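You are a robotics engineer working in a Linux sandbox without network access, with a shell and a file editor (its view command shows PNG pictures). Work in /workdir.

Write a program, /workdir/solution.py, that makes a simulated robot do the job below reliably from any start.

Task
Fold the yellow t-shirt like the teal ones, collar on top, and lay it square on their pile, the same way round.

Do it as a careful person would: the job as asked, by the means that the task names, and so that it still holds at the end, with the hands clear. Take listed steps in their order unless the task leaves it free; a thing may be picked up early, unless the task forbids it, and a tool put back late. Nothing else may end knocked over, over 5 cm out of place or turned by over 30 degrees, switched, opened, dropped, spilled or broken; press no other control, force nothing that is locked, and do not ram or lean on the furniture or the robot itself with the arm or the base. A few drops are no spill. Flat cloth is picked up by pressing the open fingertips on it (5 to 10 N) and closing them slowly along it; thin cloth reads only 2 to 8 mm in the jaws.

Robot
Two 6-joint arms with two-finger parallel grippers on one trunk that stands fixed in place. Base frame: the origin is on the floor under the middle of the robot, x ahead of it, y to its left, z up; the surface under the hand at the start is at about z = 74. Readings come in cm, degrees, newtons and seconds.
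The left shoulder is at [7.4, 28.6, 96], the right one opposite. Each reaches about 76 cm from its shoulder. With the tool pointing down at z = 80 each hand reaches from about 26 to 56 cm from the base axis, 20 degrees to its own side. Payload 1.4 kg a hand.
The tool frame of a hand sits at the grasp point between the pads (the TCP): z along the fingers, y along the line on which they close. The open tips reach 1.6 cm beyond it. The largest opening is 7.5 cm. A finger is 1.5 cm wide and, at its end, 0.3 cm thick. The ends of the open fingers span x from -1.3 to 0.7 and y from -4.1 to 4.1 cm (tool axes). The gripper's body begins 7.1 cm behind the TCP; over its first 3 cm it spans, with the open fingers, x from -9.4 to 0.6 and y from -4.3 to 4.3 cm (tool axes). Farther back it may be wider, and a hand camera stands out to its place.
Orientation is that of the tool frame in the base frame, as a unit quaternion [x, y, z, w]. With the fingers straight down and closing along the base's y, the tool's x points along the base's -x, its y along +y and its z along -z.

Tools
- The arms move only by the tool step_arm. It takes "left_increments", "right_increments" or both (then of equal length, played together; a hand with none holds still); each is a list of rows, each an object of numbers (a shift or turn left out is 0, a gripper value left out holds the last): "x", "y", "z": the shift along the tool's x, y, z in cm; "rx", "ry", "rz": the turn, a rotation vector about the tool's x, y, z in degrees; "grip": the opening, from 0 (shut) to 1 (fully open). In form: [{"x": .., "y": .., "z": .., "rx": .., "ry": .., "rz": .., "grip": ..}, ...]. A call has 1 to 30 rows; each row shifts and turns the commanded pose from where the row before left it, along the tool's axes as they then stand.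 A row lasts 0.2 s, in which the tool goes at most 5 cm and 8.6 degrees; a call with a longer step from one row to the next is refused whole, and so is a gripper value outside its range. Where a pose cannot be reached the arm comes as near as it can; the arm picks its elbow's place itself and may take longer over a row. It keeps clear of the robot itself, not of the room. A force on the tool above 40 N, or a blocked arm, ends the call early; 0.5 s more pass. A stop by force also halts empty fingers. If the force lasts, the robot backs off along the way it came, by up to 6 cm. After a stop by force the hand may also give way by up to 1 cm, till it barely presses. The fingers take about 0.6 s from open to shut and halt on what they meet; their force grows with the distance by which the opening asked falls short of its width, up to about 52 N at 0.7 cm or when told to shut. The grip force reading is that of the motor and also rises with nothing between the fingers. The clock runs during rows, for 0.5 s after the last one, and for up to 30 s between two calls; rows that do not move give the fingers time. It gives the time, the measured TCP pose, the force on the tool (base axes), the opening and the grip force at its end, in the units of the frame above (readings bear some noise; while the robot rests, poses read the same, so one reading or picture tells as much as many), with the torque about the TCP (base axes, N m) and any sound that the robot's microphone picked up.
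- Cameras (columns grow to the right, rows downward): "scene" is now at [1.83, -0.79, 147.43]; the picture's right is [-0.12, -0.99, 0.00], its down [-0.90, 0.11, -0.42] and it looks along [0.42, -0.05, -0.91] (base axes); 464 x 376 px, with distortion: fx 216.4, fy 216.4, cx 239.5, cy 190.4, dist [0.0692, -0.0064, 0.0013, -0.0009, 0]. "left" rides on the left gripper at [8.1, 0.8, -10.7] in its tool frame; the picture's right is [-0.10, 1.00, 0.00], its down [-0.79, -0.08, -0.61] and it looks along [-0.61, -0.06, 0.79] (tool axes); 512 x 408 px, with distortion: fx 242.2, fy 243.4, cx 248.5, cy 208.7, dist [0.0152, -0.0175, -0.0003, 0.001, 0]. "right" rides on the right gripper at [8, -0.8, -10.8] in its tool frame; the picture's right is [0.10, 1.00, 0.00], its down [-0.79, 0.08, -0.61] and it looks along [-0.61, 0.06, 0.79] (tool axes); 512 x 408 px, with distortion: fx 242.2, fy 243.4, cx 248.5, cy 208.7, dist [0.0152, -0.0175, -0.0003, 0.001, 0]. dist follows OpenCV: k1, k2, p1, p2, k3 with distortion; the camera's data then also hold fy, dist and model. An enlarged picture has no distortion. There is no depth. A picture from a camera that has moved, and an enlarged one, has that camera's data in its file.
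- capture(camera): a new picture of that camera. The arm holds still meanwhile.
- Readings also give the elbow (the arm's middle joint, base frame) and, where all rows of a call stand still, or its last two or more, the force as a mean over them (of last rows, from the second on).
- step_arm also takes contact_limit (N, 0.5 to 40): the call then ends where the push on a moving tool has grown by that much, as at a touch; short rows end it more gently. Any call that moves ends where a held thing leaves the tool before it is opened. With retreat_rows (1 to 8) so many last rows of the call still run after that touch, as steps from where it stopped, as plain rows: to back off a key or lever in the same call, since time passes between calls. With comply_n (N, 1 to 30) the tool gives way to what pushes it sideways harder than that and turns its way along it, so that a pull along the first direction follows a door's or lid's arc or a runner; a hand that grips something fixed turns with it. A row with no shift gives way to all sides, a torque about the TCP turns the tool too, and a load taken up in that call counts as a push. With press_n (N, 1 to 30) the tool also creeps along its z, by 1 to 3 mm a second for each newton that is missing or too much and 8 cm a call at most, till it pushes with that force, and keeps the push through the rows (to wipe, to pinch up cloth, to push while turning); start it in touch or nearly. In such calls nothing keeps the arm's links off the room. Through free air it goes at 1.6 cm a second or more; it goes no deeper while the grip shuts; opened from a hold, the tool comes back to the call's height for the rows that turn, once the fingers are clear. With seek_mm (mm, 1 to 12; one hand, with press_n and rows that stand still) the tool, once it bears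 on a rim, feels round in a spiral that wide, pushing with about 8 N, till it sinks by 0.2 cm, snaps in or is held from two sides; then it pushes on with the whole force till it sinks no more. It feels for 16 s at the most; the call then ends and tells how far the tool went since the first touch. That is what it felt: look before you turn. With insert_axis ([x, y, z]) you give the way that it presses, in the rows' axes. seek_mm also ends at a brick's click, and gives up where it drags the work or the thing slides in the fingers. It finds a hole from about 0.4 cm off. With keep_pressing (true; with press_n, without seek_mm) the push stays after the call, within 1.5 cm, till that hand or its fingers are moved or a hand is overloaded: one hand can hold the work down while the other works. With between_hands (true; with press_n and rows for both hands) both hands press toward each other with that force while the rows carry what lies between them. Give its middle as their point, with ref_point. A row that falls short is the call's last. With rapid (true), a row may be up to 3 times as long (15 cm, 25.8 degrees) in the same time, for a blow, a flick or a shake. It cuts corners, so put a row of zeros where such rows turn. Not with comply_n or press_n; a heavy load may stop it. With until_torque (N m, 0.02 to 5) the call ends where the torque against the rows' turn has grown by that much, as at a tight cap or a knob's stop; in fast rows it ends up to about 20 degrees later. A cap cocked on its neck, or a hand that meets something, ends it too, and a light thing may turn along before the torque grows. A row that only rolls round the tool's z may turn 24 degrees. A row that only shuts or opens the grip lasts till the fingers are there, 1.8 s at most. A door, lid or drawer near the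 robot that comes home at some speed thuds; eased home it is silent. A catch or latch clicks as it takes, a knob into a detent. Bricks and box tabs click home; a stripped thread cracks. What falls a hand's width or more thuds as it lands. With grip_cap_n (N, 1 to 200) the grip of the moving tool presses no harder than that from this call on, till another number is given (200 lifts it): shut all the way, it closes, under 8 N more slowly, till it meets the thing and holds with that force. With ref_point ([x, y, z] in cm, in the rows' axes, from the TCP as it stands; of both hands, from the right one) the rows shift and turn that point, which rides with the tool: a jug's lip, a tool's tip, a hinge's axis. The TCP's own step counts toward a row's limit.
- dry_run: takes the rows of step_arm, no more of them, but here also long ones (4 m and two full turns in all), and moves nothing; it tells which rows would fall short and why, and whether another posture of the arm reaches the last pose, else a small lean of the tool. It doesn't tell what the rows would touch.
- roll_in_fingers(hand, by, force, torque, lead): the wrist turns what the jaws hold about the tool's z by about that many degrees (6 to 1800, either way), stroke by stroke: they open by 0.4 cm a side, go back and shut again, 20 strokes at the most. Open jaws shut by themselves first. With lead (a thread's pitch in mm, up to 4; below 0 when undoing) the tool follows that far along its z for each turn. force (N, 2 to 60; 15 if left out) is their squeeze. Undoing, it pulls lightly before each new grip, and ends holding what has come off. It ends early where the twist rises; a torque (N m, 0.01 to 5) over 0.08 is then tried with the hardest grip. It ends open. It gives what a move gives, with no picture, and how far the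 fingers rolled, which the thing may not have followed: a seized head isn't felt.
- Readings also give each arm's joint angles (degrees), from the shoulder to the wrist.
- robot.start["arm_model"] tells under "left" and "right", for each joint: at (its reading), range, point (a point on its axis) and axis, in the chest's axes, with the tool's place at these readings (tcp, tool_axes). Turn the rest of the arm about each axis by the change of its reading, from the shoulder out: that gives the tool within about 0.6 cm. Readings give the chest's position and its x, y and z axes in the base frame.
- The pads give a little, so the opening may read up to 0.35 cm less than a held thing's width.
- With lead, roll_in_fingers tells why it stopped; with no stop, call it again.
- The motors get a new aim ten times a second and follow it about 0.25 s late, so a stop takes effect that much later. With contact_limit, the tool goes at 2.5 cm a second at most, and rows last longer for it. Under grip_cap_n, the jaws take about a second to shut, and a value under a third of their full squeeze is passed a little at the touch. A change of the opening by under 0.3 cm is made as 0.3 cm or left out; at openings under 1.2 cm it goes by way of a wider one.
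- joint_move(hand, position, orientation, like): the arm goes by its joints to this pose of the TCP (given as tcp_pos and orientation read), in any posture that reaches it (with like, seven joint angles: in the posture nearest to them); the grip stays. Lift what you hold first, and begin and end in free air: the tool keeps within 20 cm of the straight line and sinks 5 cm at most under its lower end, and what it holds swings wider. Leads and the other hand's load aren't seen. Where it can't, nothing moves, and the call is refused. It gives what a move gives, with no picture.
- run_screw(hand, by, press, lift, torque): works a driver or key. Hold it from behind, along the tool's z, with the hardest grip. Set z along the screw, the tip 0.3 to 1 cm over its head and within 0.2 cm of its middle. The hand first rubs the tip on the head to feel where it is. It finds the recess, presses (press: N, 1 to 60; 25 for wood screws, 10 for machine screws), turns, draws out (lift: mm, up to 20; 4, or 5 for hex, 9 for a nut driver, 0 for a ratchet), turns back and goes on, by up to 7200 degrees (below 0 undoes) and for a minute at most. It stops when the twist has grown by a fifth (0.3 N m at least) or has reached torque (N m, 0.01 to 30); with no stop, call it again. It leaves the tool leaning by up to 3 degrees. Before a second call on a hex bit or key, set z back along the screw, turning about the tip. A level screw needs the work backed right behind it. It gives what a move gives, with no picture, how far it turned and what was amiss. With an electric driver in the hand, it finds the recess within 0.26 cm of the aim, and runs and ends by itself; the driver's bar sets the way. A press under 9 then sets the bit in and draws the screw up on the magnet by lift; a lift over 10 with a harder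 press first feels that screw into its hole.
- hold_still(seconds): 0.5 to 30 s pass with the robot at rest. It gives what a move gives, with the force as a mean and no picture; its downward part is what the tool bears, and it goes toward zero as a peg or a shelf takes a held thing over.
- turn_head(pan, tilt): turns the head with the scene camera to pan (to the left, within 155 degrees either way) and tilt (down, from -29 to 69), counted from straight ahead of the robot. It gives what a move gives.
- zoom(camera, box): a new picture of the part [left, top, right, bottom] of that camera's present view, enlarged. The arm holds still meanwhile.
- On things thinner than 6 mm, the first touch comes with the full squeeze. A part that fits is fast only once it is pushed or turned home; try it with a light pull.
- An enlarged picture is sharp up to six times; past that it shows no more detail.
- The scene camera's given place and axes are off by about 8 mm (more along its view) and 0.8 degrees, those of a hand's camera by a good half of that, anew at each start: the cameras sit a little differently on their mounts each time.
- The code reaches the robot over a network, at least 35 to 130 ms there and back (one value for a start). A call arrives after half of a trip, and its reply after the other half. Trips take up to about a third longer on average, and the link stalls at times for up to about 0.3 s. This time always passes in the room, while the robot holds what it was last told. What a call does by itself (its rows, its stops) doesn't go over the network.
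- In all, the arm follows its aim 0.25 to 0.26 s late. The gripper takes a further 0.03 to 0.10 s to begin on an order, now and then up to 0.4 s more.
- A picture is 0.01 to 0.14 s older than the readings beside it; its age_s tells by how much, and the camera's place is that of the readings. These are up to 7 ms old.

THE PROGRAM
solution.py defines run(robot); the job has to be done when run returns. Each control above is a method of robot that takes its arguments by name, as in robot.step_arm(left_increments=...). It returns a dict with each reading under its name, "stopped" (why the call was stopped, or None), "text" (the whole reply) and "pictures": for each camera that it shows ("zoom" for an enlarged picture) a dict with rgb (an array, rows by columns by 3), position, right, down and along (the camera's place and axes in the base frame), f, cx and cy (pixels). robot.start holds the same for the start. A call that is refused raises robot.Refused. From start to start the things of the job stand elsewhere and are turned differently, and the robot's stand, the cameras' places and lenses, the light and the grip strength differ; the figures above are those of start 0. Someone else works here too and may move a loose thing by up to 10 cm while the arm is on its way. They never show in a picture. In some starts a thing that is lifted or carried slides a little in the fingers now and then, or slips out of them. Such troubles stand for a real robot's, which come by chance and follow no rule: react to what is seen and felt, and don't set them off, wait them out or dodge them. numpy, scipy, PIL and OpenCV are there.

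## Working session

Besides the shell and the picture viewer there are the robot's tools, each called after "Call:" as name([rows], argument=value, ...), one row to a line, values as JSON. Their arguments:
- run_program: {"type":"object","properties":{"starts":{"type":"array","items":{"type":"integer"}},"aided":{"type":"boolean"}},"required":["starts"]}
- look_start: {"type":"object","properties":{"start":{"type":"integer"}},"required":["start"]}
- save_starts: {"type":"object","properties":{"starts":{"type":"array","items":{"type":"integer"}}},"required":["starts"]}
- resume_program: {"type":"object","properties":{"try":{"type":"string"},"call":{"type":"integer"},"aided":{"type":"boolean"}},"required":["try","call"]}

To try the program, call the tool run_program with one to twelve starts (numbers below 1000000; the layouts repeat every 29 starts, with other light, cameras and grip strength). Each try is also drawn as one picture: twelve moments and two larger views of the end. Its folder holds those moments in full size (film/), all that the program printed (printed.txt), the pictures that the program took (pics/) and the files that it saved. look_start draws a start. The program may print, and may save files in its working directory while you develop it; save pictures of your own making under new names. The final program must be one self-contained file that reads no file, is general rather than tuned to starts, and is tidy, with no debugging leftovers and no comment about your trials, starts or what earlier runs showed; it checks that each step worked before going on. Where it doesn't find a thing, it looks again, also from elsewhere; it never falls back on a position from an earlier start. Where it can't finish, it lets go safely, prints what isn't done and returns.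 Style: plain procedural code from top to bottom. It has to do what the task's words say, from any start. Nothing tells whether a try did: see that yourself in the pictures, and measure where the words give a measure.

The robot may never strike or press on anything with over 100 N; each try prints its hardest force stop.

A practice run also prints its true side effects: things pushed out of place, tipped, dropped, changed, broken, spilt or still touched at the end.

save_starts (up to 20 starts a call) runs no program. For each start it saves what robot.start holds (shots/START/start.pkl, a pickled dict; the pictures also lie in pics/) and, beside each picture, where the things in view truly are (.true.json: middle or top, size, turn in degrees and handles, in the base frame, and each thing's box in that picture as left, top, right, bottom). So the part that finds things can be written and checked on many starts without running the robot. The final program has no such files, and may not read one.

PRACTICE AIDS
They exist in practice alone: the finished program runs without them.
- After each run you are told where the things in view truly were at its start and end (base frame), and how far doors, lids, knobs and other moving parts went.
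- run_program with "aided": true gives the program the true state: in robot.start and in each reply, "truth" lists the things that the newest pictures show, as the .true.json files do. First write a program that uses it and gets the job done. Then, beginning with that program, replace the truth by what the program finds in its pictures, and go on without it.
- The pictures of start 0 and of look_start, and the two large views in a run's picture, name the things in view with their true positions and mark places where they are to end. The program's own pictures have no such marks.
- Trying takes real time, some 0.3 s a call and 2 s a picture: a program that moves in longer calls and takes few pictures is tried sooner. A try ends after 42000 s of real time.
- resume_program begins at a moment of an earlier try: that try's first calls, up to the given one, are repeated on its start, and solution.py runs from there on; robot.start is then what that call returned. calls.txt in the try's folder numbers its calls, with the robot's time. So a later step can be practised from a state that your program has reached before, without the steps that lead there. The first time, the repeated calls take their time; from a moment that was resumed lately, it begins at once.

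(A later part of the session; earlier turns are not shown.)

```bash
cd /workdir; cat dev/sheet.py; cat dev/seq.py; grep -v "^     >" runs/057_start344/log.txt | cut -c1-190 | sed -n 1,75p
```

```text
import sys,glob
from PIL import Image,ImageDraw
# usage: sheet.py cols run:lo:hi[:kind] ...
cols=int(sys.argv[1]); f=[]
for a in sys.argv[2:]:
    a=a.split(':'); d=sorted(glob.glob('runs/*'+a[0]))[-1]; lo=int(a[1]) if len(a)>1 and a[1] else 1; hi=int(a[2]) if len(a)>2 and a[2] else 9999; k=a[3] if len(a)>3 else ''
    f+=[p for p in sorted(glob.glob(d+'/pics/*'+k+'.png')) if lo<=int(p.split('/')[-1].split('_')[0])<=hi]
w=min(1800//cols,600); h=w*408//512
W=Image.new('RGB',(w*cols,h*((len(f)+cols-1)//cols)))
for i,p in enumerate(f):
    im=Image.open(p).convert('RGB'); s=min(w/im.width,h/im.height)
    im=im.resize((int(im.width*s),int(im.height*s)),Image.LANCZOS); ImageDraw.Draw(im).text((3,3),p[5:].replace('/pics',''),fill=(255,0,0))
    W.paste(im,(w*(i%cols),h*(i//cols)))
W.save('pics/a.png'); print(len(f))
# last zooms of a tidy run in the pile's frame: seq.py run:x,y,yaw ...
exec(open('/workdir/dev/h.py').read())
rows=[]
for a in sys.argv[1:]:
    a=a.split(':'); d=sorted(glob.glob('runs/*'+a[0]))[-1]; x,y,w=map(float,a[1].split(',')); fr=(np.array([x,y,74]),w+90)
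    zs=sorted(glob.glob(d+'/pics/*zoom.png')); row=[]
    for p,vc,z in zip([zs[-8],*zs[-5:]],(25,13,6,0,0,0),(1.5,4,6,7,5.2,5.2)):
        pic=load(p); s=10; U,V=np.meshgrid(15-np.arange(30*s)/s,vc+15-np.arange(30*s)/s,indexing='ij')
        uv=project(pic,fr[0]+U[...,None]*unit(fr[1])+V[...,None]*unit(fr[1]+90)+z*UP).astype('f4'); im=cv2.remap(pic['rgb'],uv[...,0],uv[...,1],cv2.INTER_LINEAR)
        cv2.putText(im,d[-3:]+' '+p[-12:-9],(2,12),0,.45,(255,0,0)); row.append(im)
    rows.append(np.hstack(row))
cv2.imwrite('pics/a.png',np.vstack(rows)[...,::-1])
== step 0 at 1.4
    5   4.3 park l [32.88 33.27 91.05] err [-0.12  0.27  0.05] 0.3deg F [-1.0, 0.0, -0.3] gap 7.49 0.1 
    5   4.3 park r [ 30.2  -55.37  90.97] err [ 0.2  -0.37 -0.03] 0.3deg F [0.5, 0.7, 0.4] gap 7.49 0.1 
   pile [ 45.9 -42.   74. ] 15.7 seen 1.00 excess 1.1
    9   6.7 park r [ 32.96 -28.65  91.23] err [-0.04  0.35  0.23] 0.6deg F [0.1, 0.3, 0.8] gap 7.49 0.0 
   shortfall -0.026 seen 1.00
== step 1 at 6.7
   after seen 0.50 excess 8.3
   truth {'centre': [51.4, 8.6, 74.2], 'top_z': 74.8, 'own_corners': [[29.7, -4.7, 74.2], [32.2, 25.3, 74.2], [63.3, 30.8, 74.3], [59.6, -15.1, 74.3]], 'neck': [69.3, 7.2, 74.2]}
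   truth {'centre': [44.9, -40.9, 77.0], 'size': [18.0, 19.9, 2.0], 'yaw': -73.0}
   truth {'centre': [44.1, -40.2, 75.0], 'size': [18.0, 19.9, 2.0], 'yaw': -75.0}
   before [31.7  9.9 74. ] -5.3 seen 1.00 excess 0.2
   15   9.7 press_on l [47.31 20.29 78.87] err [ 0.03 -0.25  0.17] 0.3deg F [0.9, 0.6, 1.0] gap 3.04 0.1 
   15   9.7 press_on r [45.18 -3.04 78.94] err [0.11 0.32 0.24] 0.3deg F [1.4, 1.1, 0.2] gap 3.04 0.1 
   locate left [ 0.45 -0.61  1.18 -1.54 -4.24  3.06] share 1.00 171 [ 0.1  -0.05  0.08]
   locate right [ 0.34 -0.7  -0.17  0.44  1.58  2.08] share 1.00 101 [ 0.03 -0.74  0.07]
   26  11.4 press_on l [46.88 21.15 75.2 ] err [ 0.15 -0.04  0.05] 0.3deg F [0.7, -0.3, 0.7] gap 3.04 0.1 
   26  11.4 press_on r [44.64 -2.89 75.13] err [ 0.01 -0.22 -0.01] 0.3deg F [0.7, -0.1, 0.9] gap 3.04 0.0 
   60  13.0 press_on l [47.09 21.02 74.06] err [ 0.36 -0.17 -1.08] 0.2deg F [-1.6, -0.2, 1.9] gap 3.04 0.1 
   60  13.0 press_on r [44.83 -2.83 74.71] err [ 0.2  -0.16 -0.43] 0.3deg F [-2.1, -1.9, 6.6] gap 3.04 0.1 
  115  14.6 press_on l [47.19 21.03 73.97] err [ 0.15 -0.04  0.07] 0.3deg F [-3.3, 1.1, 6.9] gap 3.04 0.1 
  115  14.6 press_on r [44.84 -2.86 74.69] err [-0.02 -0.23  0.45] 0.1deg F [-1.5, -1.2, 6.8] gap 3.04 0.1 
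  232  17.8 slide l [39.53 11.6  74.14] err [ 0.94 -0.04  0.43] 1.9deg F [0.3, 2.5, 7.8] gap 3.04 0.0 
  232  17.8 slide r [ 38.78 -11.99  74.25] err [ 0.22  0.15 -0.21] 0.9deg F [3.0, 2.4, 4.7] gap 3.04 0.0 
  270  19.0 slide l [38.66 12.73 78.37] err [0.05 0.09 0.41] 0.4deg F [0.9, -0.4, 0.4] gap 3.04 0.0 
  270  19.0 slide r [ 38.42 -13.15  78.57] err [-0.13 -0.01  0.16] 0.4deg F [0.7, -0.3, -1.6] gap 3.04 0.1 
  273  21.0 park l [33.22 32.85 91.2 ] err [ 0.22 -0.15  0.2 ] 0.2deg F [-1.0, 0.0, 0.8] gap 3.04 0.1 
  273  21.0 park r [ 33.11 -29.09  91.2 ] err [ 0.11 -0.09  0.2 ] 0.5deg F [0.9, -0.5, -0.4] gap 3.04 0.0 
== step 1 at 21.0
   after seen 0.48 excess 10.7
   truth {'centre': [44.6, 0.3, 74.2], 'top_z': 74.8, 'own_corners': [[23.9, -14.3, 74.2], [24.7, 15.7, 74.2], [54.7, 23.1, 74.2], [54.4, -22.8, 74.2]], 'neck': [62.6, 0.0, 74.2]}
   truth {'centre': [44.9, -40.9, 77.0], 'size': [18.0, 19.9, 2.0], 'yaw': -73.0}
   truth {'centre': [44.1, -40.2, 75.0], 'size': [18.0, 19.9, 2.0], 'yaw': -75.0}
   before [24.7  0.2 74. ] -1.1 seen 1.00 excess 0.2
  277  23.6 press_on l [53.23 22.26 78.99] err [0.16 0.17 0.29] 0.5deg F [-3.5, 0.3, 0.7] gap 3.04 0.0 
   locate left [ 1.6  -0.31  0.22 -2.09 -1.97  3.23] share 0.99 145 [0.1  0.01 0.07]
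  279  25.3 press_on l [51.8  21.71 75.09] err [-0.08 -0.07  0.09] 0.5deg F [-0.1, 0.7, 0.2] gap 3.04 0.1 
  325  27.3 press_on l [51.8  21.77 73.91] err [-0.09 -0.   -1.09] 0.3deg F [-1.9, 1.3, 5.8] gap 3.3 0.1 
  397  29.3 pinch l [52.55 20.5  73.96] err [-0.29  0.01  0.44] 0.5deg F [-2.3, 1.8, 7.5] gap 0.23 50.0 
  510  32.8 carry l [52.88 -1.   76.75] err [-0.14  0.    0.05] 0.5deg F [0.4, -0.1, 1.2] gap 0.2 49.8 
   truth {'centre': [44.8, -2.2, 74.6], 'top_z': 78.7, 'own_corners': [[23.9, -14.1, 74.2], [25.7, 8.6, 75.0], [53.9, -0.4, 77.5], [54.5, -22.7, 74.2]], 'neck': [62.4, 0.3, 74.2]}
   truth {'centre': [44.9, -40.9, 77.0], 'size': [18.0, 19.9, 2.0], 'yaw': -73.0}
   truth {'centre': [44.1, -40.2, 75.0], 'size': [18.0, 19.9, 2.0], 'yaw': -75.0}
  545  35.2 stroke_off l [52.79 -4.19 83.34] err [-0.18 -0.19 -0.36] 0.2deg F [1.5, -1.1, -1.4] gap 2.31 0.0 
  548  38.0 park l [32.91 33.22 90.9 ] err [-0.09  0.22 -0.1 ] 0.5deg F [-0.5, 0.2, -1.1] gap 2.31 0.0 
== step 1 at 38.0
   after seen 0.97 excess 1.2
   truth {'centre': [44.8, -2.3, 74.5], 'top_z': 76.8, 'own_corners': [[23.9, -14.1, 74.2], [25.6, 8.6, 75.2], [53.4, -4.1, 75.4], [54.5, -22.7, 74.2]], 'neck': [62.4, 0.3, 74.2]}
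   truth {'centre': [44.9, -40.9, 77.0], 'size': [18.0, 19.9, 2.0], 'yaw': -73.0}
   truth {'centre': [44.1, -40.2, 75.0], 'size': [18.0, 19.9, 2.0], 'yaw': -75.0}
   widths [array([-15.4,   9.8]), array([-15.2,   8.7]), array([-15.1,   8. ]), array([-17.7,   8.8])]
== step 2 at 38.0
   after seen 0.48 excess 7.7
   truth {'centre': [44.8, -2.3, 74.5], 'top_z': 76.8, 'own_corners': [[23.9, -14.1, 74.2], [25.6, 8.6, 75.2], [53.4, -4.1, 75.4], [54.5, -22.7, 74.2]], 'neck': [62.4, 0.3, 74.2]}
   truth {'centre': [44.9, -40.9, 77.0], 'size': [18.0, 19.9, 2.0], 'yaw': -73.0}
   truth {'centre': [44.1, -40.2, 75.0], 'size': [18.0, 19.9, 2.0], 'yaw': -75.0}
   before [24.8  0.6 74. ] -1.4 seen 0.97 excess 1.3
  554  40.5 press_on r [ 52.2  -21.4   79.16] err [0.09 0.06 0.46] 0.2deg F [-1.6, -0.4, 0.2] gap 3.04 0.0 
   locate right [ 1.   -1.01 -0.81  0.09  1.11  0.66] share 1.00 163 [ 0.07 -0.81  0.11]
  562  42.2 press_on r [ 51.33 -21.01  75.06] err [-0.09  0.12  0.06] 0.1deg F [0.3, 0.0, 0.9] gap 3.04 0.1 
  611  44.3 press_on r [ 51.35 -21.06  74.15] err [-0.07  0.07 -0.86] 0.5deg F [-1.5, -1.6, 7.9] gap 3.3 0.0 
  649  45.7 pinch r [ 51.9  -20.    74.17] err [-0.53 -0.13  0.56] 1.0deg F [-3.4, -2.7, 6.4] gap 0.2 42.8 
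  733  49.2 carry r [53.88  1.16 76.55] err [-0.26 -0.04 -0.15] 0.4deg F [-2.0, -1.7, 0.1] gap 0.2 41.9 
   truth {'centre': [45.0, 0.1, 74.8], 'top_z': 78.3, 'own_corners': [[25.1, -4.8, 74.6], [25.6, 8.6, 75.2], [53.4, -4.5, 74.8], [56.3, -0.4, 77.1]], 'neck': [62.4, -0.2, 74.2]}
   truth {'centre': [44.1, -40.2, 75.0], 'size': [18.0, 19.9, 2.0], 'yaw': -75.0}
   truth {'centre': [44.9, -40.9, 77.0], 'size': [18.0, 19.9, 2.0], 'yaw': -73.0}
  790  51.6 stroke_off r [54.03  4.31 83.49] err [-0.19  0.12 -0.21] 0.2deg F [0.6, 1.2, -0.6] gap 2.31 0.0 
  793  54.1 park r [ 33.26 -29.41  90.85] err [ 0.26 -0.41 -0.15] 0.4deg F [0.9, 0.2, -0.6] gap 2.31 0.1 
== step 2 at 54.1
   after seen 0.92 excess 0.5
   truth {'centre': [44.9, 0.0, 74.8], 'top_z': 78.1, 'own_corners': [[25.1, -4.8, 74.7], [25.6, 8.6, 75.2], [53.4, -4.5, 74.8], [56.4, 1.3, 76.9]], 'neck': [62.4, -0.2, 74.2]}
   truth {'centre': [44.9, -40.9, 77.0], 'size': [18.0, 19.9, 2.0], 'yaw': -73.0}
   truth {'centre': [44.1, -40.2, 75.0], 'size': [18.0, 19.9, 2.0], 'yaw': -75.0}
   widths [array([-8.9,  9.2]), array([-9.1,  8.2]), array([-8.8,  7.6]), array([-8.8,  8.7])]
== step 3 at 54.1
```

```bash
cd /workdir; cat > dev/hc.py <<'P'
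import glob,sys,re,numpy as np
np.set_printoptions(suppress=True,precision=1)
for d in sorted(sum([glob.glob('runs/%s*'%a) for a in sys.argv[1:]],[])):
    try: L=open(d+'/log.txt').read().split('\n')
    except: continue
    T=lambda i,s=1: next(eval(l[9:]) for l in L[i::s] if l.startswith('   truth') and 'neck' in l)
    try:
        p=[i for i,l in enumerate(L) if ' pinch l' in l][0]; t0=T(p,-1)
        w=[i for i,l in enumerate(L) if 'widths' in l]; t1,t2=T(w[0],-1),T(w[-1],-1)
    except Exception as e: continue
    c=np.array(t0['own_corners']); o=c[:2].mean(0)[:2]; a=np.array(t0['neck'][:2])-o; a/=np.linalg.norm(a); b=np.array([-a[1],a[0]])
    f=lambda t,k: np.r_[(np.array(t['own_corners'][k][:2])-o)@a,(np.array(t['own_corners'][k][:2])-o)@b,t['own_corners'][k][2]-74]
    l=1 if f(t0,1)[1]>0 else 0
    cl=2 if f(t0,2)[1]>0 else 3
    print(d[5:],'hemL',f(t1,l),'hemR',f(t2,1-l),'cuffL',f(t1,cl),'cuffR',f(t2,5-cl),'top',t1['top_z'],t2['top_z'])
P
python3 dev/hc.py 05; python3 dev/sheet.py 4 057_start344:1:9999:zoom; ls runs/057_start344/pics | grep zoom | tr '\n' ' '
```

```text
051_start261 hemL [0.4 6.5 0.7] hemR [ 0.6 -6.3  0.7] cuffL [30.5 -3.6  2. ] cuffR [31.3  3.4  2.3] top 76.3 76.7
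051_start262 hemL [0.5 6.2 0.7] hemR [ 1.  -6.   0.8] cuffL [31.  -3.3  1.7] cuffR [30.1  4.9  2.5] top 76.2 76.7
051_start264 hemL [-0.2  4.6  1.2] hemR [ 1.  -4.8  0.6] cuffL [30.4 -3.4  1.9] cuffR [32.1  3.7  2. ] top 76.2 76.6
051_start267 hemL [1.  5.3 0.6] hemR [ 0.  -7.9  0.7] cuffL [32.  -3.   1.9] cuffR [29.7  4.4  1.9] top 76.7 76.6
051_start269 hemL [-0.1  6.1  0.7] hemR [ 0.8 -6.2  0.7] cuffL [29.7 -1.8  1.4] cuffR [30.7  5.   2.5] top 76.2 76.7
051_start271 hemL [0.5 6.3 0.7] hemR [ 0.4 -5.7  0.7] cuffL [30.2 -5.2  2. ] cuffR [31.   2.1  2.1] top 76.4 76.4
051_start274 hemL [0.5 7.  0.6] hemR [  0.3 -14.9   0.2] cuffL [30.6 -3.   2.1] cuffR [ 30.8 -22.3   0.2] top 76.5 76.5
051_start275 hemL [-0.1  5.4  0.9] hemR [ 1.5 -6.3  0.6] cuffL [29.8 -3.3  2.3] cuffR [31.8  4.1  2.8] top 76.7 77.1
051_start277 hemL [0.1 6.9 0.7] hemR [ 0.7 -6.7  0.7] cuffL [29.2 -4.9  1.8] cuffR [30.9  2.8  2.8] top 76.4 77.0
051_start283 hemL [-0.   7.   0.7] hemR [ 0.7 -6.4  0.6] cuffL [29.8 -4.2  1.7] cuffR [31.6  3.6  1.8] top 76.4 76.7
051_start284 hemL [0.1 3.3 0.7] hemR [ 0.3 -6.8  0.7] cuffL [29.8 -3.5  2.1] cuffR [29.4  2.8  1.9] top 76.7 76.6
051_start287 hemL [0.  6.3 0.8] hemR [ 0.7 -6.2  0.7] cuffL [29.1 -2.4  2.9] cuffR [31.3  3.6  3.1] top 77.7 77.5
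052_start235 hemL [0.3 5.2 0.7] hemR [ 0.7 -6.3  0.7] cuffL [30.8 -4.1  1.7] cuffR [31.5  3.2  1.9] top 76.2 76.5
052_start237 hemL [0.5 5.9 0.7] hemR [ 0.4 -6.4  0.7] cuffL [29.3 -2.6  2.4] cuffR [30.6  4.   3.6] top 77.5 78.2
052_start261 hemL [0.1 7.8 1.9] hemR [ 0.4 -4.3  0.6] cuffL [27.4  8.8  2.6] cuffR [30.5  7.9  3.3] top 77.2 78.1
052_start262 hemL [0.6 5.7 0.6] hemR [ 1.2 -7.3  0.7] cuffL [31.3 -3.   1.9] cuffR [30.8  4.4  2.5] top 76.6 77.9
052_start267 hemL [0.9 5.2 0.6] hemR [-0.1 -7.6  0.7] cuffL [32.  -3.   1.8] cuffR [29.5  4.3  2.1] top 76.7 76.7
052_start271 hemL [0.5 6.3 0.6] hemR [ 0.7 -6.3  0.7] cuffL [30.3 -5.2  1.9] cuffR [31.2  2.6  2.2] top 76.5 76.6
052_start274 hemL [-0.1  7.9  0.7] hemR [  0.1 -15.1   0.2] cuffL [28.9 -4.1  1.9] cuffR [ 30.5 -22.5   0.2] top 76.4 76.4
052_start275 hemL [0.5 5.8 0.6] hemR [ 0.6 -6.1  0.7] cuffL [30.8 -3.7  1.9] cuffR [30.7  3.1  3. ] top 76.6 77.0
052_start283 hemL [0.2 6.6 0.7] hemR [ 0.4 -5.6  0.7] cuffL [30.6 -3.6  1.4] cuffR [30.6  5.1  1.9] top 76.3 76.3
052_start284 hemL [0.4 6.4 0.6] hemR [ 0.2 -6.8  0.7] cuffL [30.2 -4.2  1.7] cuffR [29.5  2.4  2.1] top 76.3 76.9
052_start287 hemL [-0.1  7.2  0.7] hemR [ 0.6 -6.1  0.7] cuffL [29.7 -2.8  2.9] cuffR [31.2  3.5  3.4] top 77.3 77.6
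052_start289 hemL [0.6 5.1 0.6] hemR [ 0.2 -7.2  0.7] cuffL [31.4 -4.1  1.6] cuffR [29.9  4.1  2. ] top 76.4 76.4
053_start262 hemL [0.3 4.6 0.7] hemR [ 1.2 -7.   0.7] cuffL [31.  -3.2  1.9] cuffR [29.8  2.7  3.2] top 76.3 77.7
053_start263 hemL [0.4 5.4 0.7] hemR [ 0.4 -6.1  0.7] cuffL [31.6 -3.3  1.1] cuffR [30.2  5.1  2.4] top 76.6 76.6
053_start265 hemL [0.8 6.7 0.7] hemR [ 0.6 -6.5  0.7] cuffL [31.2 -1.   2.8] cuffR [31.4  2.7  3.3] top 77.5 77.7
053_start268 hemL [0.3 6.5 0.7] hemR [ 0.3 -6.6  0.7] cuffL [29.3 -5.3  2. ] cuffR [30.7  3.5  2.2] top 76.3 76.6
053_start270 hemL [0.5 6.5 0.7] hemR [ 0.4 -6.6  0.7] cuffL [30.7 -4.4  1.6] cuffR [31.1  2.6  2. ] top 76.2 76.6
053_start272 hemL [0.  4.5 0.8] hemR [ 0.5 -6.7  0.7] cuffL [31.  -3.2  1.9] cuffR [30.7  4.3  2. ] top 76.9 76.8
053_start273 hemL [1.1 5.1 0.6] hemR [ 0.1 -7.6  0.7] cuffL [31.6 -4.4  1.7] cuffR [30.   3.6  2. ] top 76.3 76.5
053_start278 hemL [0.  4.6 1.1] hemR [ 0.9 -5.4  0.7] cuffL [30.8 -3.4  1.6] cuffR [30.3  1.8  3.3] top 76.1 77.9
053_start279 hemL [-0.   4.2  1.3] hemR [ 0.7 -4.9  0.7] cuffL [30.5 -2.7  1.6] cuffR [30.4  2.7  2. ] top 76.1 76.8
053_start280 hemL [0.1 5.8 1. ] hemR [ 0.9 -4.3  0.7] cuffL [29.6 -3.8  1.7] cuffR [31.4  4.2  2.4] top 76.1 76.6
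053_start281 hemL [0.3 6.9 0.7] hemR [ 0.7 -6.   0.7] cuffL [30.  -3.6  2.2] cuffR [31.4  3.6  1.8] top 76.4 76.4
053_start286 hemL [0.8 6.5 0.7] hemR [ 0.5 -6.4  0.7] cuffL [29.9 -4.2  1.8] cuffR [31.7  2.5  1.7] top 76.8 76.9
056_start261 hemL [0.4 6.3 0.7] hemR [ 0.6 -6.3  0.7] cuffL [30.8 -2.9  1.3] cuffR [31.1  4.1  2.1] top 76.2 76.6
056_start267 hemL [0.9 5.3 0.6] hemR [-0.1 -7.6  0.7] cuffL [32.1 -2.9  1.8] cuffR [29.4  4.4  2. ] top 76.7 76.7
056_start275 hemL [0.5 6.4 0.6] hemR [ 1.1 -6.8  0.7] cuffL [31.  -3.7  1.6] cuffR [30.5  3.3  1.7] top 76.4 76.4
056_start281 hemL [0.2 7.4 0.7] hemR [ 0.8 -5.7  0.6] cuffL [29.3 -3.3  2.4] cuffR [32.   3.7  1.9] top 76.4 76.5
056_start295 hemL [0.4 5.9 0.7] hemR [ 0.5 -6.7  0.6] cuffL [30.4 -4.9  1.3] cuffR [31.1  3.2  2.2] top 76.2 76.5
056_start303 hemL [0.4 5.2 0.7] hemR [-0.  -7.7  0.7] cuffL [30.3 -3.2  1.3] cuffR [29.6  3.9  2.7] top 76.6 77.0
056_start319 hemL [0.4 6.6 0.7] hemR [ 0.9 -4.5  0.6] cuffL [30.7 -2.9  1.8] cuffR [31.9  4.   2.2] top 76.7 76.7
056_start323 hemL [1.6 5.  0.6] hemR [-0.  -7.   0.7] cuffL [32.  -5.1  1.6] cuffR [30.2  3.   2.2] top 76.3 76.6
056_start325 hemL [0.5 5.9 0.7] hemR [ 0.4 -6.6  0.7] cuffL [31.1 -3.2  1.5] cuffR [30.9  4.2  1.9] top 76.5 76.5
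056_start328 hemL [-0.   7.   0.7] hemR [ 0.4 -5.2  0.7] cuffL [28.9 -5.2  2.2] cuffR [31.4  2.   2.1] top 76.7 76.4
056_start331 hemL [0.3 6.8 0.6] hemR [ 0.5 -6.6  0.7] cuffL [30.2 -3.5  1.7] cuffR [31.   3.9  2.2] top 76.3 76.7
056_start344 hemL [0.1 6.2 0.7] hemR [ 0.6 -5.   0.7] cuffL [29.9 -5.6  1.3] cuffR [30.1  1.4  3.5] top 76.6 77.5
057_start295 hemL [0.6 6.  0.6] hemR [ 0.8 -6.   0.7] cuffL [30.5 -5.3  1.3] cuffR [31.3  4.   2.4] top 76.5 76.7
057_start300 hemL [0.5 6.1 0.7] hemR [ 0.5 -6.5  0.7] cuffL [30.1 -6.1  1.5] cuffR [29.5  4.1  2.4] top 76.3 77.4
057_start303 hemL [0.4 6.5 0.6] hemR [ 0.5 -6.2  0.7] cuffL [30.  -3.7  1.9] cuffR [30.5  4.7  2.2] top 76.5 76.5
057_start306 hemL [0.6 5.5 0.6] hemR [ 0.5 -6.5  0.6] cuffL [30.2 -5.1  1.8] cuffR [30.6  4.1  2.2] top 76.5 76.5
057_start316 hemL [0.  6.3 0.7] hemR [ 0.9 -3.9  0.6] cuffL [29.8 -5.2  1.7] cuffR [31.4  4.1  3. ] top 76.1 77.1
057_start319 hemL [0.5 6.4 0.6] hemR [ 0.9 -5.8  0.6] cuffL [31.1 -3.9  1.4] cuffR [31.   4.4  2.4] top 76.6 76.6
057_start323 hemL [1.5 4.7 0.6] hemR [ 0.2 -6.6  0.7] cuffL [31.7 -5.   1.5] cuffR [30.6  3.8  2.1] top 76.5 76.5
057_start325 hemL [0.6 5.5 0.6] hemR [ 0.9 -6.2  0.7] cuffL [31.5 -3.7  1.6] cuffR [30.8  6.   2. ] top 76.5 76.5
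057_start328 hemL [0.2 5.9 0.7] hemR [ 0.7 -5.   0.7] cuffL [30.1 -4.9  1. ] cuffR [31.   2.1  2.6] top 76.8 77.6
057_start331 hemL [1.1 5.5 0.6] hemR [ 0.4 -6.9  0.7] cuffL [31.4 -5.5  1.8] cuffR [30.5  3.5  2. ] top 76.6 76.6
057_start342 hemL [0.7 6.2 0.6] hemR [ 0.4 -6.6  0.7] cuffL [30.9 -4.8  1.6] cuffR [29.2  3.6  2.1] top 76.5 77.0
057_start344 hemL [1.2 7.9 1.2] hemR [ 0.9 -5.5  0.7] cuffL [29.2 -4.3  1.4] cuffR [32.1  1.2  2.9] top 76.8 78.1
39
004_zoom.json 004_zoom.png 007_zoom.json 007_zoom.png 009_zoom.json 009_zoom.png 011_zoom.json 011_zoom.png 027_zoom.json 027_zoom.png 029_zoom.json 029_zoom.png 043_zoom.json 043_zoom.png 045_zoom.json 045_zoom.png 047_zoom.json 047_zoom.png 060_zoom.json 060_zoom.png 062_zoom.json 062_zoom.png 064_zoom.json 064_zoom.png 080_zoom.json 080_zoom.png 082_zoom.json 082_zoom.png 097_zoom.json 097_zoom.png 099_zoom.json 099_zoom.png 113_zoom.json 113_zoom.png 118_zoom.json 118_zoom.png 125_zoom.json 125_zoom.png 128_zoom.json 128_zoom.png 130_zoom.json 130_zoom.png 132_zoom.json 132_zoom.png 144_zoom.json 144_zoom.png 146_zoom.json 146_zoom.png 148_zoom.json 148_zoom.png 156_zoom.json 156_zoom.png 158_zoom.json 158_zoom.png 160_zoom.json 160_zoom.png 162_zoom.json 162_zoom.png 166_zoom.json 166_zoom.png 171_zoom.json 171_zoom.png 173_zoom.json 173_zoom.png 182_zoom.json 182_zoom.png 185_zoom.json 185_zoom.png 190_zoom.json 190_zoom.png 199_zoom.json 199_zoom.png 208_zoom.json 208_zoom.png 217_zoom.json 217_zoom.png 226_zoom.json 226_zoom.png 
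```

```bash
cd /workdir; python3 dev/sheet.py 4 057_start344:43:43:zoom 057_start344:60:60:zoom 057_start344:80:80:zoom 057_start344:97:97:zoom 057_start344:113:113:zoom 057_start344:118:118:zoom 057_start344:125:128:zoom 057_start344:144:156:zoom; grep -E "pinch|carry|stroke" runs/057_start344/calls.txt | head -3; grep -v "^     >" runs/057_start344/log.txt | cut -c1-200 | grep -E "neck|half|hem|packet|strip" | sed -n 9,40p
```

```text
12
   truth {'centre': [44.9, 0.0, 74.8], 'top_z': 78.1, 'own_corners': [[25.1, -4.8, 74.7], [25.6, 8.6, 75.2], [53.4, -4.5, 74.8], [56.4, 1.3, 76.9]], 'neck': [62.4, -0.2, 74.2]}
   strip [43.6 18.  74. ] -83.2 seen 0.82 excess 1.2
   truth {'centre': [44.6, -0.6, 74.7], 'top_z': 78.0, 'own_corners': [[35.8, 17.3, 74.7], [48.9, 19.3, 75.5], [42.0, -9.6, 74.7], [48.2, -11.5, 76.3]], 'neck': [47.4, -17.4, 74.2]}
   strip [69.1  1.3 74. ] -174.3 seen 0.95 excess 0.5
   truth {'centre': [47.1, 0.0, 74.7], 'top_z': 78.0, 'own_corners': [[65.3, 8.8, 74.7], [67.6, -4.0, 75.4], [38.0, 2.8, 74.7], [35.8, -3.4, 76.3]], 'neck': [30.0, -2.5, 74.2]}
   half [30.  -2.4 74. ] 5.6 length 38.3
   truth {'centre': [47.1, 0.0, 74.7], 'top_z': 78.0, 'own_corners': [[65.3, 8.8, 74.7], [67.6, -4.0, 75.4], [38.0, 2.8, 74.7], [35.8, -3.4, 76.3]], 'neck': [30.0, -2.5, 74.2]}
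   hem 17.8 aside 0.3 [-9.7451163   8.64461672] [-8.66753408  8.69852614]
   truth {'centre': [29.1, -2.4, 79.4], 'top_z': 91.5, 'own_corners': [[45.4, 6.1, 74.7], [48.0, -6.7, 75.4], [21.1, 0.0, 83.2], [23.4, -6.3, 86.2]], 'neck': [19.1, -4.2, 90.3]}
   packet length 19.2
   packet [40.8 -2.4 74. ] 5.7 seen 0.93 excess 0.2
   truth {'centre': [39.2, -0.7, 75.4], 'top_z': 77.9, 'own_corners': [[45.9, 6.1, 74.6], [48.5, -8.2, 75.7], [40.1, 2.5, 76.9], [38.1, 4.2, 75.4]], 'neck': [48.5, 1.5, 74.7]}
   packet [ 36.8 -16.3  74. ] 13.9 seen 0.94 excess 0.2
   truth {'centre': [35.4, -14.9, 75.3], 'top_z': 77.6, 'own_corners': [[41.1, -7.2, 74.6], [45.7, -21.0, 75.7], [35.8, -11.7, 76.1], [33.5, -10.1, 75.3]], 'neck': [44.2, -11.5, 74.3]}
   truth {'centre': [38.9, -24.1, 76.8], 'top_z': 83.8, 'own_corners': [[44.6, -17.1, 74.6], [47.9, -28.8, 82.5], [39.4, -21.6, 76.3], [37.1, -20.1, 75.3]], 'neck': [47.8, -21.0, 74.6]}
   truth {'centre': [41.9, -31.6, 79.0], 'top_z': 87.8, 'own_corners': [[48.2, -26.1, 74.6], [50.9, -37.1, 86.2], [42.4, -28.9, 77.3], [40.4, -28.0, 75.4]], 'neck': [50.7, -29.6, 76.5]}
   truth {'centre': [43.3, -34.8, 80.0], 'top_z': 88.9, 'own_corners': [[49.8, -29.9, 76.2], [52.3, -43.3, 86.6], [43.4, -30.5, 79.0], [41.6, -30.9, 76.5]], 'neck': [51.6, -30.8, 77.2]}
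   truth {'centre': [44.3, -37.1, 78.6], 'top_z': 82.0, 'own_corners': [[50.9, -31.6, 77.1], [52.7, -47.6, 79.5], [44.4, -32.3, 79.3], [42.5, -32.4, 77.0]], 'neck': [52.5, -32.4, 76.8]}
   packet [ 43.9 -37.8  74. ] 26.0 seen 0.59 excess 2.8
   truth {'centre': [44.3, -37.0, 78.5], 'top_z': 81.7, 'own_corners': [[50.9, -31.6, 77.0], [52.8, -47.2, 79.8], [44.4, -32.2, 79.2], [42.5, -32.3, 76.8]], 'neck': [52.5, -32.4, 76.7]}
   truth {'centre': [43.3, -36.3, 79.1], 'top_z': 88.8, 'own_corners': [[49.7, -30.4, 77.7], [49.3, -43.1, 88.7], [43.3, -31.7, 79.5], [41.4, -32.1, 77.0]], 'neck': [51.5, -30.8, 76.8]}
   truth {'centre': [43.2, -36.7, 78.5], 'top_z': 81.9, 'own_corners': [[49.7, -30.5, 77.9], [50.3, -49.9, 81.9], [43.2, -31.6, 79.4], [41.4, -32.0, 76.8]], 'neck': [51.5, -31.1, 77.0]}
   packet [ 42.9 -37.5  74. ] 28.7 seen 0.65 excess 4.3
   truth {'centre': [43.3, -36.6, 78.5], 'top_z': 81.6, 'own_corners': [[49.7, -30.5, 77.9], [51.2, -50.5, 77.8], [43.2, -31.6, 79.4], [41.4, -32.0, 76.8]], 'neck': [51.5, -31.0, 77.0]}
   packet [ 42.9 -37.4  74. ] 28.8 seen 0.65 excess 4.4
   truth {'centre': [43.3, -36.6, 78.5], 'top_z': 81.6, 'own_corners': [[49.7, -30.5, 77.9], [51.2, -50.5, 77.8], [43.2, -31.6, 79.4], [41.4, -32.0, 76.8]], 'neck': [51.5, -31.0, 77.0]}
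   packet [ 42.6 -37.8  74. ] 32.4 seen 0.62 excess 4.0
   truth {'centre': [43.3, -36.6, 78.5], 'top_z': 81.6, 'own_corners': [[49.7, -30.5, 77.9], [51.2, -50.5, 77.8], [43.2, -31.6, 79.4], [41.4, -32.0, 76.8]], 'neck': [51.5, -31.0, 77.0]}
   packet [ 42.9 -37.4  74. ] 27.8 seen 0.63 excess 4.4
   truth {'centre': [43.3, -36.6, 78.5], 'top_z': 81.6, 'own_corners': [[49.7, -30.5, 77.9], [51.2, -50.5, 77.8], [43.2, -31.6, 79.4], [41.4, -32.0, 76.8]], 'neck': [51.5, -31.0, 77.0]}
   packet [ 42.7 -37.6  74. ] 29.3 seen 0.64 excess 4.4
   truth {'centre': [43.3, -36.6, 78.5], 'top_z': 81.6, 'own_corners': [[49.7, -30.5, 77.9], [51.2, -50.5, 77.8], [43.2, -31.6, 79.4], [41.4, -32.0, 76.8]], 'neck': [51.5, -31.0, 77.0]}
```

View /workdir/pics/a.png

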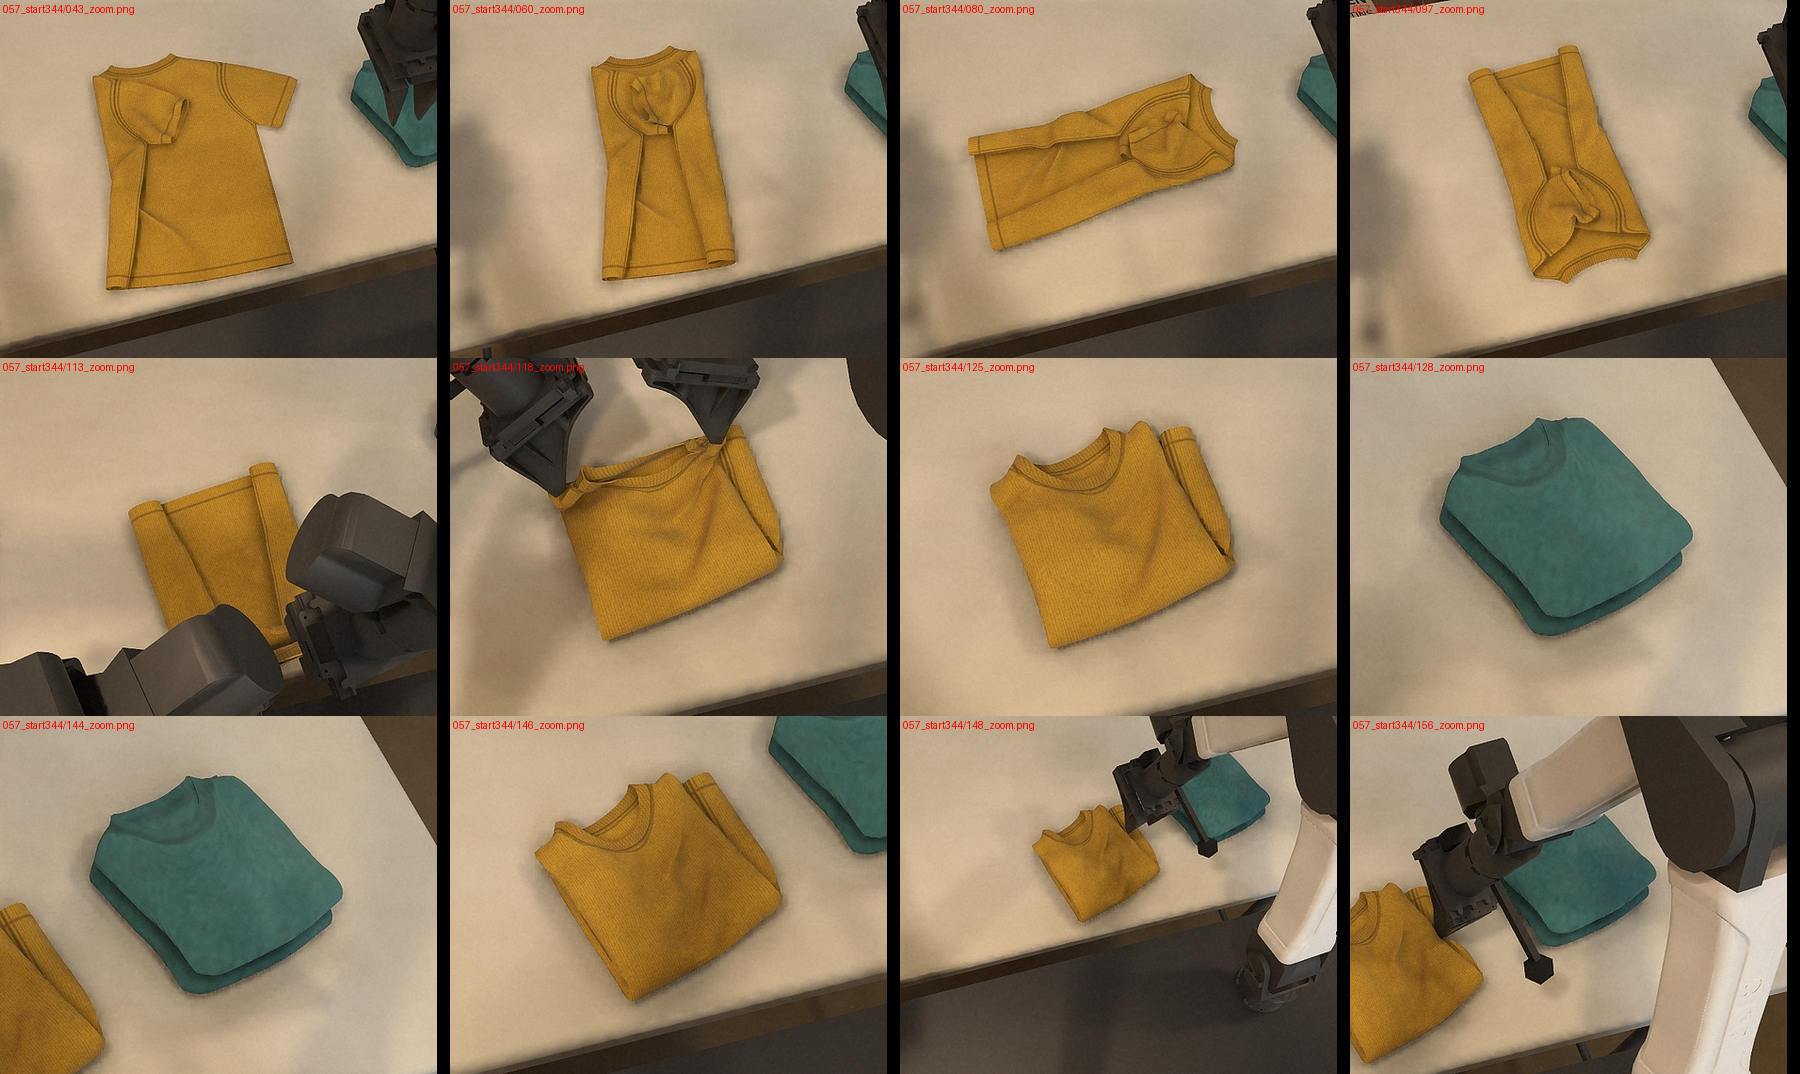

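```bash
cd /workdir; cat > dev/ma.py <<'P'
# arguments for m.py from the logs of aided runs
import glob,sys
for d in sorted(sum([glob.glob('runs/%s*'%a) for a in sys.argv[1:]],[])):
    try: L=open(d+'/log.txt').read().split('\n')
    except: continue
    if open(d+'/printed.txt').read().count('Not done'): continue
    T=[eval(l[9:]) for l in L if l.startswith('   truth') and 'size' in l]; T=[t for t in T if t['centre'][2]>76]
    if T: print('%s:%s,%s,%s'%(d[5:],*T[-1]['centre'][:2],T[-1]['yaw']),end=' ')
P
(python3 dev/m.py $(python3 dev/ma.py 056) | grep -v cam > /tmp/m56.txt; cp pics/a.png pics/m56.png; python3 dev/m.py $(python3 dev/ma.py 057) | grep -v cam > /tmp/m57.txt;  cp pics/a.png pics/m57.png); python3 dev/ma.py 056; echo; cat /tmp/m56.txt; python3 dev/ma.py 057; echo; cat /tmp/m57.txt
```

```text
056_start261:31.7,-46.2,-122.0 056_start267:44.4,-46.3,-61.0 056_start275:28.5,-54.8,-85.0 056_start281:37.5,-55.7,-120.0 056_start295:31.2,-45.9,-92.0 056_start303:38.7,-49.1,-62.0 056_start319:31.7,-46.2,-122.0 056_start323:33.3,-35.0,-92.0 056_start325:44.4,-46.3,-61.0 056_start328:36.9,-34.3,-96.0 056_start331:32.2,-47.7,-86.0 056_start344:44.9,-40.9,-73.0 
   outer u -9.8..9.4 (19.2) v -10.2..8.2 (18.4) | median u -9.5..8.7 (18.2) v -9.9..8.1 (18.0) | turn -0 fill 0.91
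   outer u -8.5..10.2 (18.8) v -10.6..9.4 (19.9) | median u -8.2..9.6 (17.8) v -9.8..9.0 (18.8) | turn -2 fill 0.89
   outer u -8.4..10.0 (18.4) v -11.8..8.8 (20.6) | median u -5.9..9.2 (15.1) v -11.1..8.7 (19.8) | turn -3 fill 0.74
   outer u -9.4..10.1 (19.4) v -9.8..9.6 (19.4) | median u -9.0..8.3 (17.3) v -9.4..9.2 (18.6) | turn -3 fill 0.83
   outer u -10.1..9.0 (19.1) v -9.6..10.8 (20.4) | median u -10.0..8.1 (18.1) v -8.9..10.2 (19.1) | turn -5 fill 0.89
   outer u -9.0..10.7 (19.7) v -9.5..9.9 (19.4) | median u -8.9..9.9 (18.8) v -9.2..9.8 (18.9) | turn 2 fill 0.90
   outer u -9.9..9.1 (19.1) v -10.6..8.8 (19.4) | median u -9.8..8.7 (18.4) v -10.1..8.5 (18.6) | turn 0 fill 0.88
   outer u -10.1..9.3 (19.4) v -10.9..8.2 (19.1) | median u -9.6..8.6 (18.2) v -10.6..8.1 (18.6) | turn -3 fill 0.89
   outer u -9.9..9.3 (19.2) v -11.3..9.2 (20.6) | median u -9.6..8.6 (18.1) v -10.9..9.0 (19.9) | turn -3 fill 0.89
   outer u -9.1..9.9 (19.1) v -10.0..9.5 (19.5) | median u -8.9..8.9 (17.8) v -9.8..9.4 (19.2) | turn 2 fill 0.88
   outer u -9.7..9.4 (19.1) v -10.5..9.9 (20.4) | median u -9.4..8.6 (18.1) v -10.3..9.8 (20.1) | turn 1 fill 0.89
   outer u -10.0..9.2 (19.2) v -10.6..9.2 (19.8) | median u -9.9..8.4 (18.3) v -10.3..9.1 (19.4) | turn 2 fill 0.90
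057_start295:31.3,-44.4,-92.0 057_start300:26.2,-49.6,-89.0 057_start303:38.7,-49.3,-62.0 057_start306:44.7,-32.7,-126.0 057_start316:26.3,-28.8,-87.0 057_start319:31.7,-46.2,-122.0 057_start323:33.3,-35.0,-92.0 057_start328:36.9,-34.3,-96.0 057_start331:32.2,-47.7,-86.0 057_start342:27.0,-42.8,-93.0 
   outer u -9.9..9.6 (19.4) v -10.2..8.4 (18.6) | median u -9.7..8.2 (17.9) v -9.8..8.1 (17.8) | turn -4 fill 0.90
   outer u -7.7..9.9 (17.6) v -8.8..9.5 (18.2) | median u -6.7..9.2 (15.9) v -8.2..9.4 (17.6) | turn 1 fill 0.81
   outer u -8.5..11.0 (19.5) v -8.9..10.0 (18.9) | median u -8.2..9.9 (18.1) v -8.8..9.8 (18.5) | turn 2 fill 0.89
   outer u -9.2..9.6 (18.9) v -10.1..8.6 (18.6) | median u -9.2..9.1 (18.2) v -9.4..8.3 (17.8) | turn 1 fill 0.89
   outer u -7.8..10.2 (17.9) v -8.6..9.4 (17.9) | median u -7.6..9.2 (16.8) v -8.2..9.3 (17.6) | turn -1 fill 0.89
   outer u -10.2..9.4 (19.6) v -10.5..8.4 (18.9) | median u -9.9..8.6 (18.6) v -9.6..8.2 (17.9) | turn -4 fill 0.88
   outer u -9.9..9.9 (19.8) v -10.8..7.9 (18.6) | median u -9.8..8.5 (18.2) v -10.2..7.6 (17.8) | turn -6 fill 0.88
   outer u -10.2..9.6 (19.8) v -10.1..8.6 (18.6) | median u -10.1..8.2 (18.4) v -9.9..8.6 (18.5) | turn 1 fill 0.88
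   outer u -9.9..9.4 (19.2) v -10.2..8.8 (18.9) | median u -9.4..8.1 (17.6) v -9.7..8.3 (18.0) | turn -5 fill 0.89
   outer u -8.1..10.9 (19.0) v -9.1..8.5 (17.5) | median u -7.9..10.1 (17.9) v -9.0..8.3 (17.3) | turn -1 fill 0.90
```

```bash
cd /workdir; python3 dev/lat.py 053 056 057 2>&1 | cut -c1-200
```

```text
053_start262 neck-hem: back  -0.2 laid   0.3 slid   0.3 end   0.2 | aside 1.4 hemw 17.5 shw 18.9 corners 10.5 hem turn -4 hem moved [1. 0.]
053_start263 neck-hem: back   0.4 laid   2.3 slid   2.3 end   1.0 | aside 0.7 hemw 16.3 shw 17.7 corners 10.4 hem turn -2 hem moved [ 0.2 -0.1]
053_start265 neck-hem: back   0.1 laid   1.2 slid   1.3 end   1.4 | aside -1.5 hemw 17.9 shw 18.1 corners 11.8 hem turn -7 hem moved [-0.   0.1]
053_start268 neck-hem: back  -1.5 laid   1.1 slid   1.2 end   0.7 | aside 1.4 hemw 17.2 shw 17.2 corners 12.7 hem turn -4 hem moved [ 0.8 -0. ]
053_start270 neck-hem: back   0.2 laid   1.5 slid   1.3 end   0.7 | aside 1.0 hemw 17.2 shw 18.1 corners 12.7 hem turn 0 hem moved [ 0.1 -0.3]
053_start272 neck-hem: back  -1.0 laid   1.4 slid   1.1 end   0.7 | aside 1.1 hemw 17.8 shw 18.5 corners 10.8 hem turn -4 hem moved [ 0.1 -0.2]
053_start273 neck-hem: back  -1.9 laid   2.1 slid   2.0 end   0.6 | aside 2.7 hemw 16.9 shw 18.0 corners 11.9 hem turn -3 hem moved [ 0.9 -0.2]
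053_start278 neck-hem: back  -1.2 laid   0.1 slid   0.2 end   0.8 | aside 0.7 hemw 18.2 shw 18.0 corners 7.8 hem turn -3 hem moved [-0.   0.2]
053_start279 neck-hem: back   0.3 laid   1.0 slid   1.1 end  -0.2 | aside -0.7 hemw 17.5 shw 18.4 corners 8.8 hem turn -4 hem moved [ 0.2 -0.2]
053_start280 neck-hem: back  -0.2 laid   0.7 slid   0.4 end   0.8 | aside 1.5 hemw 17.9 shw 17.5 corners 9.5 hem turn -4 hem moved [ 0.5 -0.2]
053_start281 neck-hem: back  -0.9 laid   2.9 slid   3.1 end   2.4 | aside 0.7 hemw 17.3 shw 18.0 corners 12.4 hem turn -9 hem moved [ 1.5 -0.6]
053_start286 neck-hem: back  -0.3 laid   1.0 slid   0.9 end  -0.1 | aside 0.4 hemw 18.0 shw 18.1 corners 12.6 hem turn 2 hem moved [0.2 0. ]
056_start261 neck-hem: back   0.0 laid   1.4 slid   1.4 end   0.8 | aside 0.6 hemw 17.1 shw 17.9 corners 11.8 hem turn -3 hem moved [ 0.1 -0.1]
056_start267 neck-hem: back  -0.6 laid   2.3 slid   2.3 end   1.8 | aside 1.4 hemw 17.2 shw 18.2 corners 12.6 hem turn -8 hem moved [ 1.1 -0.6]
056_start275 neck-hem: back  -1.5 laid   1.6 slid   1.5 end  -0.7 | aside 2.6 hemw 17.7 shw 18.7 corners 12.7 hem turn -2 hem moved [ 0.5 -0.2]
056_start281 neck-hem: back  -1.8 laid   1.0 slid   1.1 end   0.0 | aside 0.9 hemw 17.5 shw 18.1 corners 12.6 hem turn -3 hem moved [0.  0.1]
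056_start295 neck-hem: back  -2.9 laid   1.4 slid   1.2 end  -1.3 | aside 2.8 hemw 16.9 shw 17.9 corners 11.9 hem turn -3 hem moved [0.2 0.1]
056_start303 neck-hem: back   0.1 laid   2.5 slid   2.5 end   1.5 | aside 1.6 hemw 17.7 shw 17.8 corners 12.1 hem turn -4 hem moved [ 0.9 -0.5]
056_start319 neck-hem: back   0.8 laid   0.3 slid   0.2 end  -1.4 | aside -2.0 hemw 16.6 shw 18.4 corners 10.8 hem turn -0 hem moved [0.9 0.5]
056_start323 neck-hem: back   1.0 laid   1.5 slid   1.4 end  -0.1 | aside 0.1 hemw 17.3 shw 18.2 corners 11.8 hem turn -3 hem moved [ 0.6 -0.4]
056_start325 neck-hem: back  -2.1 laid   1.3 slid   1.1 end  -0.2 | aside 1.8 hemw 17.5 shw 18.4 corners 11.3 hem turn -5 hem moved [ 0.6 -0.2]
056_start328 neck-hem: back  -0.7 laid   0.2 slid   0.2 end  -1.6 | aside 1.2 hemw 18.5 shw 17.3 corners 12.2 hem turn -2 hem moved [-0.3  0.4]
056_start331 neck-hem: back  -0.8 laid   1.5 slid   1.3 end   0.8 | aside 0.1 hemw 17.5 shw 17.9 corners 13.2 hem turn -3 hem moved [0.5 0. ]
056_start344 neck-hem: back  -1.3 laid   1.3 slid   1.3 end  -0.5 | aside 1.7 hemw 17.6 shw 17.9 corners 10.5 hem turn -3 hem moved [ 0.7 -0.1]
057_start295 neck-hem: back  -2.0 laid   1.6 slid   1.5 end  -0.6 | aside 2.2 hemw 16.1 shw 17.5 corners 11.7 hem turn -2 hem moved [0.2 0. ]
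057_start300 neck-hem: back  -1.6 laid   1.4 slid   1.2 end  -1.0 | aside 1.6 hemw 16.6 shw 16.2 corners 12.3 hem turn -5 hem moved [ 0.4 -0.2]
057_start303 neck-hem: back   0.4 laid   2.2 slid   2.1 end   1.0 | aside 0.6 hemw 16.7 shw 17.2 corners 11.6 hem turn -5 hem moved [ 1.  -0.6]
057_start306 neck-hem: back  -2.0 laid   1.3 slid   1.4 end  -0.0 | aside 1.5 hemw 16.6 shw 17.4 corners 11.9 hem turn -5 hem moved [ 0.8 -0.1]
057_start316 neck-hem: back  -1.5 laid   1.1 slid   1.1 end   0.7 | aside 0.9 hemw 16.9 shw 16.9 corners 9.9 hem turn -5 hem moved [-0.1  0. ]
057_start319 neck-hem: back   0.2 laid   1.6 slid   1.4 end  -0.4 | aside 0.3 hemw 16.1 shw 17.7 corners 11.5 hem turn -3 hem moved [0.2 0. ]
057_start323 neck-hem: back   2.1 laid   2.9 slid   3.0 end   1.9 | aside -0.4 hemw 16.3 shw 17.8 corners 11.1 hem turn -1 hem moved [0.8 0. ]
057_start325 neck-hem: back  -2.0 laid   0.3 slid   0.4 end  -5.2 | aside 1.7 hemw 16.3 shw 17.9 corners 11.3 hem turn -7 hem moved [ 0.8 -0.2]
057_start328 neck-hem: back  -1.0 laid   0.2 slid   0.3 end  -0.7 | aside 1.7 hemw 17.5 shw 16.9 corners 10.7 hem turn -3 hem moved [ 0.5 -0.3]
057_start331 neck-hem: back  -2.0 laid   2.5 slid   2.5 end   0.5 | aside 2.3 hemw 16.3 shw 18.1 corners 11.8 hem turn -4 hem moved [ 0.9 -0.4]
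057_start342 neck-hem: back   0.4 laid   1.3 slid   1.3 end   0.3 | aside -0.7 hemw 16.8 shw 17.1 corners 12.7 hem turn -0 hem moved [0.9 0.3]
057_start344 neck-hem: back   0.4 laid   2.4 slid   2.3 end   8.6 | aside 0.3 hemw 18.4 shw 17.4 corners 13.0 hem turn 0 hem moved [ 0.5 -0.7]
[ 0.  -0.7  1.4  1.4  0.4] [0.  1.1 0.8 0.8 1.9]
[[1.  0.2 0.2 0.4]
 [0.2 1.  1.  0.6]
 [0.2 1.  1.  0.5]
 [0.4 0.6 0.5 1. ]]
creep -1.0456015166185344 1.6085200079476238
```

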